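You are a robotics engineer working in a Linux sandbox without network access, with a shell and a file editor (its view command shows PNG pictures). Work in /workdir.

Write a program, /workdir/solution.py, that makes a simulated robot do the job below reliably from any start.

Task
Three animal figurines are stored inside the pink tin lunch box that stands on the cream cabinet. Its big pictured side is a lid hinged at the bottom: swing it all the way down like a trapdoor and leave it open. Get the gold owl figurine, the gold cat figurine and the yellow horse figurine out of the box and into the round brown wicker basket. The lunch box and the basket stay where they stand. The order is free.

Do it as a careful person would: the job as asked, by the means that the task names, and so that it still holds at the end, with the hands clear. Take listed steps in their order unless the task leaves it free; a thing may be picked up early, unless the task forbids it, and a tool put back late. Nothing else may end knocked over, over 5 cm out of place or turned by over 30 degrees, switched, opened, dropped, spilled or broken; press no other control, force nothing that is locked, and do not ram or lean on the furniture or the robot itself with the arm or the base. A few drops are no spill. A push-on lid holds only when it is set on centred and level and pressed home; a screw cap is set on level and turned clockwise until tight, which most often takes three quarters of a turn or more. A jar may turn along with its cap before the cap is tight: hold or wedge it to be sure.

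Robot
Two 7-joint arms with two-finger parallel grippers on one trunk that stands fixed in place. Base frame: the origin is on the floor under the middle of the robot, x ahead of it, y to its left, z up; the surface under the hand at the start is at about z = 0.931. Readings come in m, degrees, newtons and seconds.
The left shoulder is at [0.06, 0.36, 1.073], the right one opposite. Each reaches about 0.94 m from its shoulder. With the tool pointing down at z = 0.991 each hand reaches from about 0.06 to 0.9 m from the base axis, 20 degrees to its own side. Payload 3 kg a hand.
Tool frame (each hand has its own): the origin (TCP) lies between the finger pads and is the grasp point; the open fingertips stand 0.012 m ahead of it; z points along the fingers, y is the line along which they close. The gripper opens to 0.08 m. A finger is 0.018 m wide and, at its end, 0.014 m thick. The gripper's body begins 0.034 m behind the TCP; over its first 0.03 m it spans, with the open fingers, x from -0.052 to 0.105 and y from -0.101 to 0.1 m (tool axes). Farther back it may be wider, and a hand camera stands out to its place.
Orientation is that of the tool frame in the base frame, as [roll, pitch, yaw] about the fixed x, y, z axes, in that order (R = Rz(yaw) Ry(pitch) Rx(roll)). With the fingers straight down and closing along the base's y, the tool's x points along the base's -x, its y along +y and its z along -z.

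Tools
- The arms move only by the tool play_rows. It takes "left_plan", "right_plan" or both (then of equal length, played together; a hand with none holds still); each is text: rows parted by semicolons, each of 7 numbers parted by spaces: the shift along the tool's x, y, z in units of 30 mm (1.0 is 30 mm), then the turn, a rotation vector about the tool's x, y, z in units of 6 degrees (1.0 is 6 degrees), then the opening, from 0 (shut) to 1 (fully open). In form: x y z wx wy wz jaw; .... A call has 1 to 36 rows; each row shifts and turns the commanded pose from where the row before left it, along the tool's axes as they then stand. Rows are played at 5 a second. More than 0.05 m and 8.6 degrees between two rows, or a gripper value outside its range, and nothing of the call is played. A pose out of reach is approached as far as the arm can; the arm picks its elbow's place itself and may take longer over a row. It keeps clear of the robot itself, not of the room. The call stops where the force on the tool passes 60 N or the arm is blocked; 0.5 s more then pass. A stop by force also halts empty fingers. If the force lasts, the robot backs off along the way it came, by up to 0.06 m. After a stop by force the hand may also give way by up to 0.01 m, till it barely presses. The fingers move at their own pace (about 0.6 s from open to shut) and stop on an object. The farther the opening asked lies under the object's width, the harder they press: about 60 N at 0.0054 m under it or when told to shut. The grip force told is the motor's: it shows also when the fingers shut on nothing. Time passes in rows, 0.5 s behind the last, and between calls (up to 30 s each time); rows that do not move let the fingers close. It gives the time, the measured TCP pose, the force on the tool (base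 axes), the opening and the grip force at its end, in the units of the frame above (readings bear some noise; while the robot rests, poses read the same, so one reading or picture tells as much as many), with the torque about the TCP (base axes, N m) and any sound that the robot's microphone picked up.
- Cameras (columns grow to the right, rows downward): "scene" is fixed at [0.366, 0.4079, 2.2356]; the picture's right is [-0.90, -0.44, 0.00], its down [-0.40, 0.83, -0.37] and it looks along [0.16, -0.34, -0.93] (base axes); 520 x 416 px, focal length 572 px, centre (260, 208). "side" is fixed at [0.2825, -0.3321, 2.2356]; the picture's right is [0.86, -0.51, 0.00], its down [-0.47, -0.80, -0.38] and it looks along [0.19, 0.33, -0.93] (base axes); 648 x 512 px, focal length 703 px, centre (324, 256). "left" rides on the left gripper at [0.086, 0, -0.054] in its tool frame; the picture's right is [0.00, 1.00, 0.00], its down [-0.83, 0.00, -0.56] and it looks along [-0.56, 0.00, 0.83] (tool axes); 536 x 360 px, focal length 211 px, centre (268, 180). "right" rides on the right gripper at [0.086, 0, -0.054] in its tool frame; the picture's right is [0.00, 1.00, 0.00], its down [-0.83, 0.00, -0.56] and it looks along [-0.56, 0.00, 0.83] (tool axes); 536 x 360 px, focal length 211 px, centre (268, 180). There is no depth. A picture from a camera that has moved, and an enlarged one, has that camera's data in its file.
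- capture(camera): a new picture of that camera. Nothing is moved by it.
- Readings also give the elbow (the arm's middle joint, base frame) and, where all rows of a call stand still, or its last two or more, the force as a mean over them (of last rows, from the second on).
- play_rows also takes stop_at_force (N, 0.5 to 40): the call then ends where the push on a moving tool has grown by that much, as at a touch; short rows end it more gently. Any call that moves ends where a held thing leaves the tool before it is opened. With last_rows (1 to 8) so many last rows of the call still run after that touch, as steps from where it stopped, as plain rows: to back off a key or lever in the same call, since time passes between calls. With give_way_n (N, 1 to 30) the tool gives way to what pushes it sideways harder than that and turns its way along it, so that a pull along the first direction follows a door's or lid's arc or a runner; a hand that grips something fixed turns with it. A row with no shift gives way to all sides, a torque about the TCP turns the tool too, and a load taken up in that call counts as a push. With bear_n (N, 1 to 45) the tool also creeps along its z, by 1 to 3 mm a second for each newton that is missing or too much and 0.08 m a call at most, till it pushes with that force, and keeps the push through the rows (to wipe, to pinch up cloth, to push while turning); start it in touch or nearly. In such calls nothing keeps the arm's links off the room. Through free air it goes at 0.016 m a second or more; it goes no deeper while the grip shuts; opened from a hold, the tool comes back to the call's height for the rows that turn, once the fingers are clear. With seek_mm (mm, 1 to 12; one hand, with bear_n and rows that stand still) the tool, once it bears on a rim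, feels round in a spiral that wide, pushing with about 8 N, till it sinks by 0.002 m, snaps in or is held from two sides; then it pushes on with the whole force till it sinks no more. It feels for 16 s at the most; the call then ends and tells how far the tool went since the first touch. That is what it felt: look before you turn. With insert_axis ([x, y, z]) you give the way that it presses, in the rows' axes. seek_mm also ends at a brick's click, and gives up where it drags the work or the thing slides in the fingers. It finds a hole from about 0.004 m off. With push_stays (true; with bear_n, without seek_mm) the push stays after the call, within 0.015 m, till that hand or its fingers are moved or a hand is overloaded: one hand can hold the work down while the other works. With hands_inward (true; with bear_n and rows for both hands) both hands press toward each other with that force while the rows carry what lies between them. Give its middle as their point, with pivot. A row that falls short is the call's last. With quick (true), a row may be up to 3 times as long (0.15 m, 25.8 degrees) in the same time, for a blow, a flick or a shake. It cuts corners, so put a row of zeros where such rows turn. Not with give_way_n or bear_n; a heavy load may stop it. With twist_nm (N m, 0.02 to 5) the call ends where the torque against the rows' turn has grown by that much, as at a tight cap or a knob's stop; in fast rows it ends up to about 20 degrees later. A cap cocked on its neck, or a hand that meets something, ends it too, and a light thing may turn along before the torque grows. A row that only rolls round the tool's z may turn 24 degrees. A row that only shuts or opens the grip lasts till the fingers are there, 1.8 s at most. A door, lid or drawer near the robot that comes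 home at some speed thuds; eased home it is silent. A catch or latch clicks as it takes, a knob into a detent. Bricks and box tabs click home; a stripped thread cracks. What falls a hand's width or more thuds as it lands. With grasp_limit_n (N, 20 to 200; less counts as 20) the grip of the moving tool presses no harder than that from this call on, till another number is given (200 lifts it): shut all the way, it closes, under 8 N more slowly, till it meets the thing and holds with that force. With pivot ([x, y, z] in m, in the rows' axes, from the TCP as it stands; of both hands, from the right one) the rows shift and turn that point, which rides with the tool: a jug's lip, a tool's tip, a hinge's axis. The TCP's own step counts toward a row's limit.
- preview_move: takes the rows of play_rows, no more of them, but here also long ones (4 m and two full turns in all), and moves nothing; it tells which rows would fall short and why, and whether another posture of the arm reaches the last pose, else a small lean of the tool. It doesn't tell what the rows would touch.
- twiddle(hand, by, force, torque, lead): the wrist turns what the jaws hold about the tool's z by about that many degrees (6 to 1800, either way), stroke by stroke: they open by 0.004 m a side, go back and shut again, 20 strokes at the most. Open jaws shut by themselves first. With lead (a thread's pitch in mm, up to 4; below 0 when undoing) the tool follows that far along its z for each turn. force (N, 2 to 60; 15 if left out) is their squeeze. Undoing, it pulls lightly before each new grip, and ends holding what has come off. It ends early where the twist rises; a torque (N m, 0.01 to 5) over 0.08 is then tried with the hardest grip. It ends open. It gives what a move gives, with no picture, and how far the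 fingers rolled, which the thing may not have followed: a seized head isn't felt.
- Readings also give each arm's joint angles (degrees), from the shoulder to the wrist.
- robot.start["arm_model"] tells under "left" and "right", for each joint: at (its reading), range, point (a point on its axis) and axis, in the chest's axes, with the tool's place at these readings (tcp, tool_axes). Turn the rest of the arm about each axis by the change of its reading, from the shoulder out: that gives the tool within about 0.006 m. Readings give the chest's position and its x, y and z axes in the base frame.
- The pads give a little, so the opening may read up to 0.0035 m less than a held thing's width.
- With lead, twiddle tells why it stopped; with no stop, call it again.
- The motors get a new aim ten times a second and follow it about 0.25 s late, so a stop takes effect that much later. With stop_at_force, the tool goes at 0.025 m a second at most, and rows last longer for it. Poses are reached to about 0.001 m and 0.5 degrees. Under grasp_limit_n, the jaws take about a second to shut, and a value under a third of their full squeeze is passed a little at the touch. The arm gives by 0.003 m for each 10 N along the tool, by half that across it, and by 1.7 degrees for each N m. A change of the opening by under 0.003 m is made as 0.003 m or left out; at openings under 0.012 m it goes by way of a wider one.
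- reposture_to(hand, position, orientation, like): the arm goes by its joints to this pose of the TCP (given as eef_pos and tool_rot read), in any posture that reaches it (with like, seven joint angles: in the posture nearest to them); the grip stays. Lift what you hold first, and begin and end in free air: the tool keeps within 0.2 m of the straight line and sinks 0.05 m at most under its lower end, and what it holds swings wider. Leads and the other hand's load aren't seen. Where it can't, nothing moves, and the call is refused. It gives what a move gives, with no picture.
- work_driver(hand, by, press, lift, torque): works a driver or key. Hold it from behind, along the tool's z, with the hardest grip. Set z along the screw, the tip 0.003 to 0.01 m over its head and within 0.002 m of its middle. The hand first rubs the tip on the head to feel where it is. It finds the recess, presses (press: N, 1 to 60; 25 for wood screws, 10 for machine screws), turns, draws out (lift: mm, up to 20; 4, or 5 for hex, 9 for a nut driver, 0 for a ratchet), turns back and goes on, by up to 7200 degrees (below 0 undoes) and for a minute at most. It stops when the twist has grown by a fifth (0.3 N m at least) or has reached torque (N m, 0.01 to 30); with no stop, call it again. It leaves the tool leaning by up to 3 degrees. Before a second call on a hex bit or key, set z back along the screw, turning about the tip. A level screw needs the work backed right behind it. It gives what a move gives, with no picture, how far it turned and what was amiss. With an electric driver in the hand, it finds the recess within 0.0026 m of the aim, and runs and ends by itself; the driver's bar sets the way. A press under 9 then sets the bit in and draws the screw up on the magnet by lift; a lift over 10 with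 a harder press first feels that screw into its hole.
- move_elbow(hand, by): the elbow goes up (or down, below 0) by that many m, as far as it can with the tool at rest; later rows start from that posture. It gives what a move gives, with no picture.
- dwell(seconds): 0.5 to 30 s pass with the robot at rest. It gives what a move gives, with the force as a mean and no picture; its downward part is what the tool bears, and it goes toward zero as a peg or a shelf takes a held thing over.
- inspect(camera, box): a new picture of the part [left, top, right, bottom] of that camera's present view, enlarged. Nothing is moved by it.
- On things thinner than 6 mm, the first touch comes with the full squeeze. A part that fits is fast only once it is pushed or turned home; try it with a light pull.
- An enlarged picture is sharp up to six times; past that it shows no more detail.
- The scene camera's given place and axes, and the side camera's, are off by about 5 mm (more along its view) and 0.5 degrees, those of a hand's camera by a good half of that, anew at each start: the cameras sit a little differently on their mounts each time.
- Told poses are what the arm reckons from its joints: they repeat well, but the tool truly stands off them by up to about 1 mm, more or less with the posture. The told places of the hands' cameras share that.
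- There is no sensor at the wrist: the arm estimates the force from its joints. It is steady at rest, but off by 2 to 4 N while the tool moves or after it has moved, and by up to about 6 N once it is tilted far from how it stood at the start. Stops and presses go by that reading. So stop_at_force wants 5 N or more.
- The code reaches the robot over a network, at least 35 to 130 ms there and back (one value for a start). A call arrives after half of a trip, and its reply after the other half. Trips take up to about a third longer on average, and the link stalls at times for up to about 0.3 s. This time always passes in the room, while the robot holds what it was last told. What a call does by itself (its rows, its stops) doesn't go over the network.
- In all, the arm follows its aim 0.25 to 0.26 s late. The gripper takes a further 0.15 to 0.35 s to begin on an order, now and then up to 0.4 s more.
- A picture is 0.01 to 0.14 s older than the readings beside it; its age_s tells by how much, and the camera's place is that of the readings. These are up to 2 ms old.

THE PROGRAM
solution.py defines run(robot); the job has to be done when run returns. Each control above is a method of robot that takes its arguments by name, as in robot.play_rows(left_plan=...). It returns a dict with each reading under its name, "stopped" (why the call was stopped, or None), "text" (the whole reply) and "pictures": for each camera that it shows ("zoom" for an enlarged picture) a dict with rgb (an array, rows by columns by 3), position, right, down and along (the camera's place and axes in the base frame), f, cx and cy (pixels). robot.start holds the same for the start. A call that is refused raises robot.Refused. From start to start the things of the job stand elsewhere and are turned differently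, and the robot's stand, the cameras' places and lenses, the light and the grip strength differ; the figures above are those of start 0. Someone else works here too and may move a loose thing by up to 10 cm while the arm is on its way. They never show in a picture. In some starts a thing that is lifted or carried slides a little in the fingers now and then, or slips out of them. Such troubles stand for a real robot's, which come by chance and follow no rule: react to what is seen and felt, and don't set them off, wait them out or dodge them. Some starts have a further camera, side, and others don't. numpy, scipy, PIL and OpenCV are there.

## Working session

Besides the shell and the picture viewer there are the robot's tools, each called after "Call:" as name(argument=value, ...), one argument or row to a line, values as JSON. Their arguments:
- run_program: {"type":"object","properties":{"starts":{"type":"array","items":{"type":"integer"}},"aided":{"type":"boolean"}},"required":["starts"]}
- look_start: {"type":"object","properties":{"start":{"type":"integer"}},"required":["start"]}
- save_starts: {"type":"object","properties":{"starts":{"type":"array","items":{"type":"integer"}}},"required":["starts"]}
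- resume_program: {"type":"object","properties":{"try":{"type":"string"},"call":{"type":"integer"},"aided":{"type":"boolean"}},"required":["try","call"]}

Start 0 reads:
clock: 0.0
left_eef_pos: [0.4203, 0.2426, 1.3042]
left_tool_rot: [179.9, 0.2, 179.9]
left_ft_force: [0.0, 0.0, 0.0]
left_wrist_torque: [0.0, 0.0, 0.0]
left_gripper_width: 0.08
left_grasp_force: 0.0
left_joint angles: [8.4, -29.6, 6.7, 113.3, 3.2, 96.0, 14.5]
left_elbow: [-0.0251, 0.3629, 1.388]
right_eef_pos: [0.5351, -0.1585, 1.3311]
right_tool_rot: [180.0, 0.0, 179.9]
right_ft_force: [0.0, 0.0, 0.0]
right_wrist_torque: [0.0, 0.0, 0.0]
right_gripper_width: 0.08
right_grasp_force: 0.1
right_joint angles: [18.1, -3.5, 4.6, 84.0, 0.3, 99.5, 22.8]
right_elbow: [0.1171, -0.334, 1.393]
chest position: [-0.0001, -0.0002, 1.0728]
chest axes: [[1.0, -0.0003, 0.0], [0.0003, 1.0, 0.0], [0.0, 0.0, 1.0]]
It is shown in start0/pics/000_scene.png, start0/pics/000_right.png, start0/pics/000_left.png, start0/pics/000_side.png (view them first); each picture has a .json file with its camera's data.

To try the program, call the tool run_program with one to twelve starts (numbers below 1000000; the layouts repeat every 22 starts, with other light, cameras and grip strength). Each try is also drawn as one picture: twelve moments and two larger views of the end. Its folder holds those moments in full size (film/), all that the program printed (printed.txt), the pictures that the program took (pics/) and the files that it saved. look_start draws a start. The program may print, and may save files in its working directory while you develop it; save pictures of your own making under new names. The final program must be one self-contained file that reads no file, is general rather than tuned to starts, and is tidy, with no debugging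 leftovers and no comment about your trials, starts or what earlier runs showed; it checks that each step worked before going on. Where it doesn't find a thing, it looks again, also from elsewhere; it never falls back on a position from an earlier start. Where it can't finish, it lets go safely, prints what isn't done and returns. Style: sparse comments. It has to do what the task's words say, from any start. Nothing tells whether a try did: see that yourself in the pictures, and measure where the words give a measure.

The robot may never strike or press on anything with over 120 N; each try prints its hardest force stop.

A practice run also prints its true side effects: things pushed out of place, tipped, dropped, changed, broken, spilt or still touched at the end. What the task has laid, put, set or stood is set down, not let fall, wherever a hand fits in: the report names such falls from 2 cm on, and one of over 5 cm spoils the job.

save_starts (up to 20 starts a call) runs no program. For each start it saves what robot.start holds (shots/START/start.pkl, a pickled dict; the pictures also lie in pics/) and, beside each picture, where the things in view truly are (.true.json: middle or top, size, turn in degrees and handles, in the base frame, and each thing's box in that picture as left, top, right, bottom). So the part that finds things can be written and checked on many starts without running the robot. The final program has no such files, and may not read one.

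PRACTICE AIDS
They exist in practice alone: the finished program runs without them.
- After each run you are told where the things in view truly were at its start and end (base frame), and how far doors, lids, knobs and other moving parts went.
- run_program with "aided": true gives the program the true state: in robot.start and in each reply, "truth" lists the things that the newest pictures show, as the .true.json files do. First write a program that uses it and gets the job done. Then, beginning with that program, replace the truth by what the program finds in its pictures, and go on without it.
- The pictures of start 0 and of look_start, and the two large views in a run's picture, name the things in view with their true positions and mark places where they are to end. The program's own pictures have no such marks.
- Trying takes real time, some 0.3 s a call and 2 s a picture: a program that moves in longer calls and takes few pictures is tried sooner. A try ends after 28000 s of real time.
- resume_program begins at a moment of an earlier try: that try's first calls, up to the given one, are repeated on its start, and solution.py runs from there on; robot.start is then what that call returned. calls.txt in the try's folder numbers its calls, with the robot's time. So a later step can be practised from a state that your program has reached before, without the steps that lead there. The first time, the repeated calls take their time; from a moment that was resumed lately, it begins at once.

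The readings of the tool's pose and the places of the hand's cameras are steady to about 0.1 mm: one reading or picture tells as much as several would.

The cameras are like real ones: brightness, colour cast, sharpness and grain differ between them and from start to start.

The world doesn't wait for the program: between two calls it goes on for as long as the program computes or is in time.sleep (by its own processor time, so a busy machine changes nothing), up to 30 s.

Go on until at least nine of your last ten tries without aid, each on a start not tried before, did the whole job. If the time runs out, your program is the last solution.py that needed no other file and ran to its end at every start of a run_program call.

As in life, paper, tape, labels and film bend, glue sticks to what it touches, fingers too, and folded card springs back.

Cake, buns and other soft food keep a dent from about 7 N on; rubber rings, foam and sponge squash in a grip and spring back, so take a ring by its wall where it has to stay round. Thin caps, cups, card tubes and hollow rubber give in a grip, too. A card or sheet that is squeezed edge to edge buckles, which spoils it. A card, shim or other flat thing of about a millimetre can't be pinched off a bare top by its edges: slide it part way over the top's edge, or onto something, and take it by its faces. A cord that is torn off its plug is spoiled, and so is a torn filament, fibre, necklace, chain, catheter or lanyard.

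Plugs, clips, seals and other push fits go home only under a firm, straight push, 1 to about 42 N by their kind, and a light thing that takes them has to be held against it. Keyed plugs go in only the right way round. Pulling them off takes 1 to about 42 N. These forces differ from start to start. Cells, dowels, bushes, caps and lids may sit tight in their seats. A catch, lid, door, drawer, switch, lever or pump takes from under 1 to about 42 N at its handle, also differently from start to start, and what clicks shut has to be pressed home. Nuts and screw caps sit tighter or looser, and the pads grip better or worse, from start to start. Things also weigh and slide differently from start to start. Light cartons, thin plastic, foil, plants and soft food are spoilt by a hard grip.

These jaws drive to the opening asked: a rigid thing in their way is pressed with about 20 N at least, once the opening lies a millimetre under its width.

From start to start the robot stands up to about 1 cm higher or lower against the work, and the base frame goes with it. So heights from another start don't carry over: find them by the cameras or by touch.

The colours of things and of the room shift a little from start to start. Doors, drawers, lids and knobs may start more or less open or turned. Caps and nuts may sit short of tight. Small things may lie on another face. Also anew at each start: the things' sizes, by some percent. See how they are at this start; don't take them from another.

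```bash
cd /workdir; ls -laR . | head -50; cat start0/pics/*.json; nproc; python3 -V; python3 -c "import cv2, scipy, numpy; print(cv2.__version__, scipy.__version__, numpy.__version__)"; pip list 2>/dev/null
```

```text
.:
total 16
drwxr-xr-x  4 agent agent 4096 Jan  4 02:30 .
drwxr-xr-x 22 root  root  4096 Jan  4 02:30 ..
drwxr-xr-x  2 agent agent 4096 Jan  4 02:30 pics
drwxr-xr-x  3 agent agent 4096 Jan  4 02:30 start0

./pics:
total 8
drwxr-xr-x 2 agent agent 4096 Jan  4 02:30 .
drwxr-xr-x 4 agent agent 4096 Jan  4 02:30 ..

./start0:
total 12
drwxr-xr-x 3 agent agent 4096 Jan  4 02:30 .
drwxr-xr-x 4 agent agent 4096 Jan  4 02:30 ..
drwxr-xr-x 2 agent agent 4096 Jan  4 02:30 pics

./start0/pics:
total 1492
drwxr-xr-x 2 agent agent   4096 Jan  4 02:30 .
drwxr-xr-x 3 agent agent   4096 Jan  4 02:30 ..
-rw-r--r-- 1 agent agent    196 Jan  1  1970 000_left.json
-rw-r--r-- 1 agent agent 296569 Jan  1  1970 000_left.png
-rw-r--r-- 1 agent agent    197 Jan  1  1970 000_right.json
-rw-r--r-- 1 agent agent 296645 Jan  1  1970 000_right.png
-rw-r--r-- 1 agent agent    196 Jan  1  1970 000_scene.json
-rw-r--r-- 1 agent agent 342419 Jan  1  1970 000_scene.png
-rw-r--r-- 1 agent agent    197 Jan  1  1970 000_side.json
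-rw-r--r-- 1 agent agent 557532 Jan  1  1970 000_side.png
{"position": [0.3333, 0.2424, 1.3587], "right": [0.0003, 1.0, -0.0008], "down": [0.8253, 0.0002, 0.5647], "along": [0.5647, -0.0009, -0.8253], "f": 211.0, "cx": 268.0, "cy": 180.0, "age_s": 0.027}{"position": [0.4485, -0.1595, 1.3864], "right": [0.0006, 1.0, -0.0019], "down": [0.8273, 0.0005, 0.5617], "along": [0.5617, -0.0019, -0.8273], "f": 211.0, "cx": 268.0, "cy": 180.0, "age_s": 0.029}{"position": [0.366, 0.4079, 2.2356], "right": [-0.9001, -0.4357, 0.0], "down": [-0.4042, 0.835, -0.3733], "along": [0.1626, -0.336, -0.9277], "f": 571.5, "cx": 260.0, "cy": 208.0, "age_s": 0.042}{"position": [0.2825, -0.3321, 2.2356], "right": [0.8614, -0.5079, 0.0], "down": [-0.4699, -0.797, -0.3794], "along": [0.1927, 0.3268, -0.9252], "f": 703.4, "cx": 324.0, "cy": 256.0, "age_s": 0.04}2
Python 3.13.15
4.12.0 1.16.1 2.3.5
```

View /workdir/start0/pics/000_scene.png

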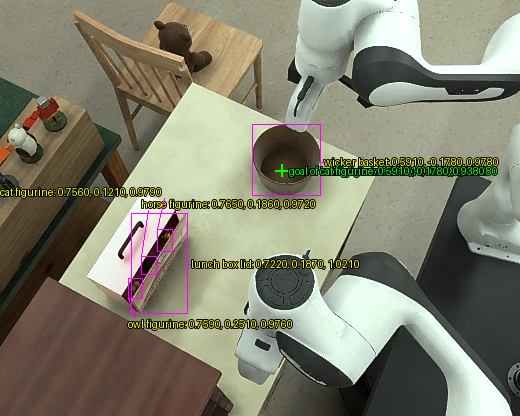

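View /workdir/start0/pics/000_side.png

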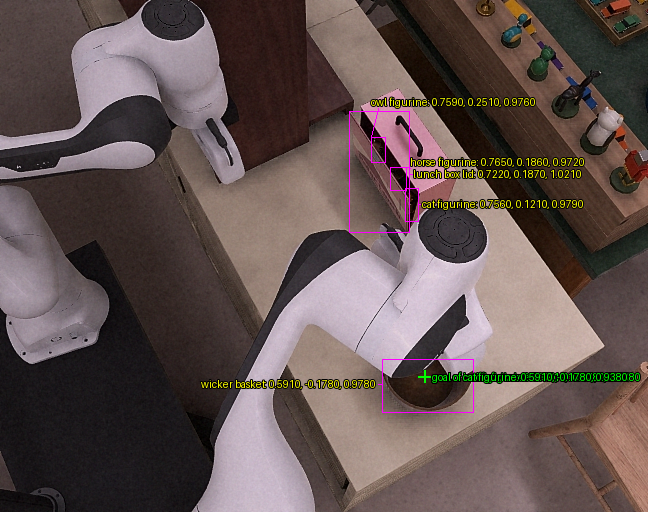

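View /workdir/start0/pics/000_left.png

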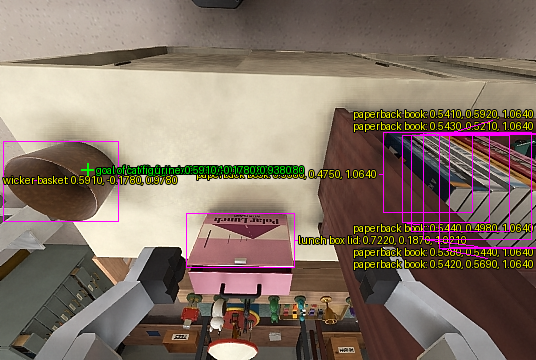

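View /workdir/start0/pics/000_right.png

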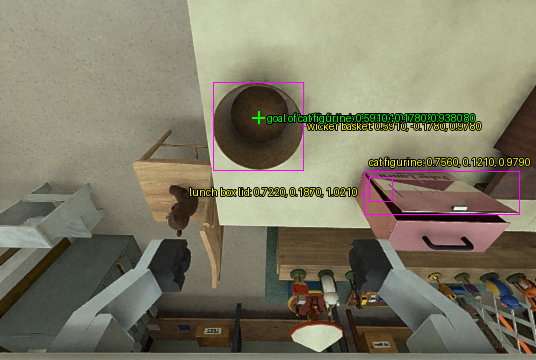

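Call:
save_starts(
  starts=[0,1,2,3,4,5,6,7,8,9,10,11,12,13,14,15,16,17,18,19],
)

```text
shots/0: start.pkl, pics/000_scene.true.json, pics/000_right.true.json, pics/000_left.true.json, pics/000_side.true.json
shots/1: start.pkl, pics/000_scene.true.json, pics/000_right.true.json, pics/000_left.true.json, pics/000_side.true.json
shots/2: start.pkl, pics/000_scene.true.json, pics/000_right.true.json, pics/000_left.true.json, pics/000_side.true.json
shots/3: start.pkl, pics/000_scene.true.json, pics/000_right.true.json, pics/000_left.true.json, pics/000_side.true.json
shots/4: start.pkl, pics/000_scene.true.json, pics/000_right.true.json, pics/000_left.true.json, pics/000_side.true.json
shots/5: start.pkl, pics/000_scene.true.json, pics/000_right.true.json, pics/000_left.true.json, pics/000_side.true.json
shots/6: start.pkl, pics/000_scene.true.json, pics/000_right.true.json, pics/000_left.true.json, pics/000_side.true.json
shots/7: start.pkl, pics/000_scene.true.json, pics/000_right.true.json, pics/000_left.true.json, pics/000_side.true.json
shots/8: start.pkl, pics/000_scene.true.json, pics/000_right.true.json, pics/000_left.true.json, pics/000_side.true.json
shots/9: start.pkl, pics/000_scene.true.json, pics/000_right.true.json, pics/000_left.true.json, pics/000_side.true.json
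shots/10: start.pkl, pics/000_scene.true.json, pics/000_right.true.json, pics/000_left.true.json, pics/000_side.true.json
shots/11: start.pkl, pics/000_scene.true.json, pics/000_right.true.json, pics/000_left.true.json, pics/000_side.true.json
shots/12: start.pkl, pics/000_scene.true.json, pics/000_right.true.json, pics/000_left.true.json, pics/000_side.true.json
shots/13: start.pkl, pics/000_scene.true.json, pics/000_right.true.json, pics/000_left.true.json, pics/000_side.true.json
shots/14: start.pkl, pics/000_scene.true.json, pics/000_right.true.json, pics/000_left.true.json, pics/000_side.true.json
shots/15: start.pkl, pics/000_scene.true.json, pics/000_right.true.json, pics/000_left.true.json, pics/000_side.true.json
shots/16: start.pkl, pics/000_scene.true.json, pics/000_right.true.json, pics/000_left.true.json, pics/000_side.true.json
shots/17: start.pkl, pics/000_scene.true.json, pics/000_right.true.json, pics/000_left.true.json, pics/000_side.true.json
shots/18: start.pkl, pics/000_scene.true.json, pics/000_right.true.json, pics/000_left.true.json, pics/000_side.true.json
shots/19: start.pkl, pics/000_scene.true.json, pics/000_right.true.json, pics/000_left.true.json, pics/000_side.true.json
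```

```bash
cd /workdir; ls shots/0 shots/0/pics; cat shots/0/pics/000_scene.true.json; echo; cat shots/0/pics/000_left.true.json; python3 -c "
import pickle,pprint
d=pickle.load(open('shots/0/start.pkl','rb'))
for k,v in d.items():
    if k=='pictures':
        for c,p in v.items(): print(c,{a:(b if a!='rgb' else b.shape) for a,b in p.items()})
    else: print(k); pprint.pprint(v,width=200)
"
```

```text
shots/0:
pics
start.pkl

shots/0/pics:
000_left.json
000_left.png
000_left.true.json
000_right.json
000_right.png
000_right.true.json
000_scene.json
000_scene.png
000_scene.true.json
000_side.json
000_side.png
000_side.true.json
{"time_s": 0.0, "things": [{"name": "lunch box lid", "centre": [0.722, 0.187, 1.021], "handles": [[0.706, 0.188, 1.096]], "moves": "turns", "axis": [-0.03, -1.0, 0.0], "pivot": [0.733, 0.187, 0.936], "now": 7.0, "shut_open": [0.0, 90.0], "box": [131, 213, 187, 313]}, {"name": "owl figurine", "centre": [0.759, 0.251, 0.976], "size": [0.043, 0.041, 0.084], "yaw": -92.0, "tilt": 0, "foot_top_z": [0.934, 1.018], "box": [128, 278, 142, 298]}, {"name": "wicker basket", "centre": [0.591, -0.178, 0.978], "size": [0.162, 0.158, 0.094], "yaw": 177.0, "tilt": 0, "foot_top_z": [0.931, 1.024], "box": [252, 124, 320, 195]}, {"name": "horse figurine", "centre": [0.765, 0.186, 0.972], "size": [0.043, 0.064, 0.077], "yaw": -92.0, "tilt": 0, "foot_top_z": [0.934, 1.01], "box": [141, 256, 156, 274]}, {"name": "cat figurine", "centre": [0.756, 0.121, 0.979], "size": [0.048, 0.046, 0.091], "yaw": -92.0, "tilt": 0, "foot_top_z": [0.934, 1.024], "box": [157, 229, 172, 251]}, {"name": "paperback book", "centre": [0.538, 0.475, 1.064], "size": [0.108, 0.021, 0.176], "yaw": -2.0, "tilt": 0, "foot_top_z": [0.976, 1.151]}, {"name": "paperback book", "centre": [0.544, 0.498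, 1.064], "size": [0.108, 0.021, 0.176], "yaw": -2.0, "tilt": 0, "foot_top_z": [0.976, 1.151]}, {"name": "paperback book", "centre": [0.543, 0.521, 1.064], "size": [0.108, 0.021, 0.176], "yaw": -2.0, "tilt": 0, "foot_top_z": [0.976, 1.151]}, {"name": "paperback book", "centre": [0.538, 0.544, 1.064], "size": [0.108, 0.021, 0.176], "yaw": -2.0, "tilt": 0, "foot_top_z": [0.976, 1.151]}, {"name": "paperback book", "centre": [0.542, 0.569, 1.064], "size": [0.108, 0.021, 0.176], "yaw": -2.0, "tilt": 0, "foot_top_z": [0.976, 1.151]}, {"name": "paperback book", "centre": [0.541, 0.592, 1.064], "size": [0.108, 0.021, 0.176], "yaw": -2.0, "tilt": 0, "foot_top_z": [0.976, 1.151]}]}
{"time_s": 0.0, "things": [{"name": "lunch box lid", "centre": [0.722, 0.187, 1.021], "handles": [[0.706, 0.188, 1.096]], "moves": "turns", "axis": [-0.03, -1.0, 0.0], "pivot": [0.733, 0.187, 0.936], "now": 7.0, "shut_open": [0.0, 90.0], "box": [186, 213, 294, 267]}, {"name": "owl figurine", "centre": [0.759, 0.251, 0.976], "size": [0.043, 0.041, 0.084], "yaw": -92.0, "tilt": 0, "foot_top_z": [0.934, 1.018]}, {"name": "wicker basket", "centre": [0.591, -0.178, 0.978], "size": [0.162, 0.158, 0.094], "yaw": 177.0, "tilt": 0, "foot_top_z": [0.931, 1.024], "box": [3, 141, 118, 221]}, {"name": "horse figurine", "centre": [0.765, 0.186, 0.972], "size": [0.043, 0.064, 0.077], "yaw": -92.0, "tilt": 0, "foot_top_z": [0.934, 1.01]}, {"name": "cat figurine", "centre": [0.756, 0.121, 0.979], "size": [0.048, 0.046, 0.091], "yaw": -92.0, "tilt": 0, "foot_top_z": [0.934, 1.024]}, {"name": "paperback book", "centre": [0.538, 0.475, 1.064], "size": [0.108, 0.021, 0.176], "yaw": -2.0, "tilt": 0, "foot_top_z": [0.976, 1.151], "box": [383, 132, 472, 212]}, {"name": "paperback book", "centre": [0.544, 0.498, 1.064], "size":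 [0.108, 0.021, 0.176], "yaw": -2.0, "tilt": 0, "foot_top_z": [0.976, 1.151], "box": [402, 135, 489, 222]}, {"name": "paperback book", "centre": [0.543, 0.521, 1.064], "size": [0.108, 0.021, 0.176], "yaw": -2.0, "tilt": 0, "foot_top_z": [0.976, 1.151], "box": [411, 135, 509, 231]}, {"name": "paperback book", "centre": [0.538, 0.544, 1.064], "size": [0.108, 0.021, 0.176], "yaw": -2.0, "tilt": 0, "foot_top_z": [0.976, 1.151], "box": [423, 132, 531, 239]}, {"name": "paperback book", "centre": [0.542, 0.569, 1.064], "size": [0.108, 0.021, 0.176], "yaw": -2.0, "tilt": 0, "foot_top_z": [0.976, 1.151], "box": [439, 134, 536, 248]}, {"name": "paperback book", "centre": [0.541, 0.592, 1.064], "size": [0.108, 0.021, 0.176], "yaw": -2.0, "tilt": 0, "foot_top_z": [0.976, 1.151], "box": [449, 133, 536, 247]}]}stopped
None
text
('clock: 0.0\n'
 'left_eef_pos: [0.4203, 0.2426, 1.3042]\n'
 'left_tool_rot: [179.9, 0.2, 179.9]\n'
 'left_ft_force: [0.0, 0.0, 0.0]\n'
 'left_wrist_torque: [0.0, 0.0, 0.0]\n'
 'left_gripper_width: 0.08\n'
 'left_grasp_force: 0.0\n'
 'left_joint angles: [8.4, -29.6, 6.7, 113.3, 3.2, 96.0, 14.5]\n'
 'left_elbow: [-0.0251, 0.3629, 1.388]\n'
 'right_eef_pos: [0.5351, -0.1585, 1.3311]\n'
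 'right_tool_rot: [180.0, 0.0, 179.9]\n'
 'right_ft_force: [0.0, 0.0, 0.0]\n'
 'right_wrist_torque: [0.0, 0.0, 0.0]\n'
 'right_gripper_width: 0.08\n'
 'right_grasp_force: 0.1\n'
 'right_joint angles: [18.1, -3.5, 4.6, 84.0, 0.3, 99.5, 22.8]\n'
 'right_elbow: [0.1171, -0.334, 1.393]\n'
 'chest position: [-0.0001, -0.0002, 1.0728]\n'
 'chest axes: [[1.0, -0.0003, 0.0], [0.0003, 1.0, 0.0], [0.0, 0.0, 1.0]]')
clock
0.0
left_eef_pos
[0.4203, 0.2426, 1.3042]
left_tool_rot
[179.9, 0.2, 179.9]
left_ft_force
[0.0, 0.0, 0.0]
left_wrist_torque
[0.0, 0.0, 0.0]
left_gripper_width
0.08
left_grasp_force
0.0
left_joint angles
[8.4, -29.6, 6.7, 113.3, 3.2, 96.0, 14.5]
left_elbow
[-0.0251, 0.3629, 1.388]
right_eef_pos
[0.5351, -0.1585, 1.3311]
right_tool_rot
[180.0, 0.0, 179.9]
right_ft_force
[0.0, 0.0, 0.0]
right_wrist_torque
[0.0, 0.0, 0.0]
right_gripper_width
0.08
right_grasp_force
0.1
right_joint angles
[18.1, -3.5, 4.6, 84.0, 0.3, 99.5, 22.8]
right_elbow
[0.1171, -0.334, 1.393]
chest position
[-0.0001, -0.0002, 1.0728]
chest axes
[[1.0, -0.0003, 0.0], [0.0003, 1.0, 0.0], [0.0, 0.0, 1.0]]
scene {'position': array([0.366 , 0.4079, 2.2356]), 'right': array([-0.9001, -0.4357,  0.    ]), 'down': array([-0.4042,  0.835 , -0.3733]), 'along': array([ 0.1626, -0.336 , -0.9277]), 'f': 571.5, 'cx': 260.0, 'cy': 208.0, 'age_s': 0.042, 'rgb': (416, 520, 3)}
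right {'position': array([ 0.4485, -0.1595,  1.3864]), 'right': array([ 6.0e-04,  1.0e+00, -1.9e-03]), 'down': array([8.273e-01, 5.000e-04, 5.617e-01]), 'along': array([ 0.5617, -0.0019, -0.8273]), 'f': 211.0, 'cx': 268.0, 'cy': 180.0, 'age_s': 0.029, 'rgb': (360, 536, 3)}
left {'position': array([0.3333, 0.2424, 1.3587]), 'right': array([ 3.e-04,  1.e+00, -8.e-04]), 'down': array([8.253e-01, 2.000e-04, 5.647e-01]), 'along': array([ 0.5647, -0.0009, -0.8253]), 'f': 211.0, 'cx': 268.0, 'cy': 180.0, 'age_s': 0.027, 'rgb': (360, 536, 3)}
side {'position': array([ 0.2825, -0.3321,  2.2356]), 'right': array([ 0.8614, -0.5079,  0.    ]), 'down': array([-0.4699, -0.797 , -0.3794]), 'along': array([ 0.1927,  0.3268, -0.9252]), 'f': 703.4, 'cx': 324.0, 'cy': 256.0, 'age_s': 0.04, 'rgb': (512, 648, 3)}
arm_model
{'left': {'at': [8.44, -29.64, 6.65, 113.34, 3.19, 95.95, 14.52],
          'axis': [[0.0, 0.0, -1.0], [0.1467, 0.9892, 0.0], [0.4892, -0.0726, -0.8692], [0.2453, 0.9678, 0.0573], [-0.9623, 0.2502, -0.1066], [0.2515, 0.9679, 0.0019], [-0.0034, -0.0011, 1.0]],
          'point': [[0.06, 0.36, 0.0], [0.06, 0.36, 0.0], [-0.0946, 0.3829, 0.2747], [-0.0255, 0.363, 0.3152], [0.3343, 0.2645, 0.438], [0.3343, 0.2645, 0.438], [0.4198, 0.2425, 0.3313]],
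          'range': [[-164.0, 164.0], [-99.0, 99.0], [-164.0, 164.0], [6.0, 174.0], [-164.0, 164.0], [-33.0, 179.0], [-209.0, 119.0]],
          'slides': [False, False, False, False, False, False, False],
          'tcp': [0.4202, 0.2426, 0.2313],
          'tool_axes': [[-1.0, 0.0007, -0.0034], [0.0007, 1.0, 0.0011], [0.0034, 0.0011, -1.0]]},
 'right': {'at': [18.11, -3.52, 4.62, 84.02, 0.29, 99.48, 22.82],
           'axis': [[0.0, 0.0, 1.0], [-0.3108, 0.9505, 0.0], [-0.0583, -0.0191, 0.9981], [-0.3862, 0.9224, -0.0049], [0.9095, 0.3817, 0.1648], [-0.387, 0.9221, 0.0001], [0.0, 0.0001, -1.0]],
           'point': [[0.06, -0.36, 0.0], [0.06, -0.36, 0.0], [0.0416, -0.366, 0.3154], [0.1175, -0.3342, 0.3204], [0.4541, -0.1925, 0.4651], [0.4541, -0.1925, 0.4651], [0.5352, -0.1584, 0.3581]],
           'range': [[-164.0, 164.0], [-99.0, 99.0], [-164.0, 164.0], [6.0, 174.0], [-164.0, 164.0], [-33.0, 179.0], [-209.0, 119.0]],
           'slides': [False, False, False, False, False, False, False],
           'tcp': [0.5352, -0.1584, 0.2581],
           'tool_axes': [[-1.0, 0.0009, 0.0], [0.0009, 1.0, 0.0001], [0.0, 0.0001, -1.0]]}}
```

Call:
save_starts(
  starts=[20,21,22,23,24,25,26,27,28,29,30,31,32,33,34,35,36,37,38,39],
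)

```text
shots/20: start.pkl, pics/000_scene.true.json, pics/000_right.true.json, pics/000_left.true.json, pics/000_side.true.json
shots/21: start.pkl, pics/000_scene.true.json, pics/000_right.true.json, pics/000_left.true.json, pics/000_side.true.json
shots/22: start.pkl, pics/000_scene.true.json, pics/000_right.true.json, pics/000_left.true.json, pics/000_side.true.json
shots/23: start.pkl, pics/000_scene.true.json, pics/000_right.true.json, pics/000_left.true.json, pics/000_side.true.json
shots/24: start.pkl, pics/000_scene.true.json, pics/000_right.true.json, pics/000_left.true.json, pics/000_side.true.json
shots/25: start.pkl, pics/000_scene.true.json, pics/000_right.true.json, pics/000_left.true.json, pics/000_side.true.json
shots/26: start.pkl, pics/000_scene.true.json, pics/000_right.true.json, pics/000_left.true.json, pics/000_side.true.json
shots/27: start.pkl, pics/000_scene.true.json, pics/000_right.true.json, pics/000_left.true.json, pics/000_side.true.json
shots/28: start.pkl, pics/000_scene.true.json, pics/000_right.true.json, pics/000_left.true.json, pics/000_side.true.json
shots/29: start.pkl, pics/000_scene.true.json, pics/000_right.true.json, pics/000_left.true.json, pics/000_side.true.json
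shots/30: start.pkl, pics/000_scene.true.json, pics/000_right.true.json, pics/000_left.true.json, pics/000_side.true.json
shots/31: start.pkl, pics/000_scene.true.json, pics/000_right.true.json, pics/000_left.true.json, pics/000_side.true.json
shots/32: start.pkl, pics/000_scene.true.json, pics/000_right.true.json, pics/000_left.true.json, pics/000_side.true.json
shots/33: start.pkl, pics/000_scene.true.json, pics/000_right.true.json, pics/000_left.true.json, pics/000_side.true.json
shots/34: start.pkl, pics/000_scene.true.json, pics/000_right.true.json, pics/000_left.true.json, pics/000_side.true.json
shots/35: start.pkl, pics/000_scene.true.json, pics/000_right.true.json, pics/000_left.true.json, pics/000_side.true.json
shots/36: start.pkl, pics/000_scene.true.json, pics/000_right.true.json, pics/000_left.true.json, pics/000_side.true.json
shots/37: start.pkl, pics/000_scene.true.json, pics/000_right.true.json, pics/000_left.true.json, pics/000_side.true.json
shots/38: start.pkl, pics/000_scene.true.json, pics/000_right.true.json, pics/000_left.true.json, pics/000_side.true.json
shots/39: start.pkl, pics/000_scene.true.json, pics/000_right.true.json, pics/000_left.true.json, pics/000_side.true.json
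```

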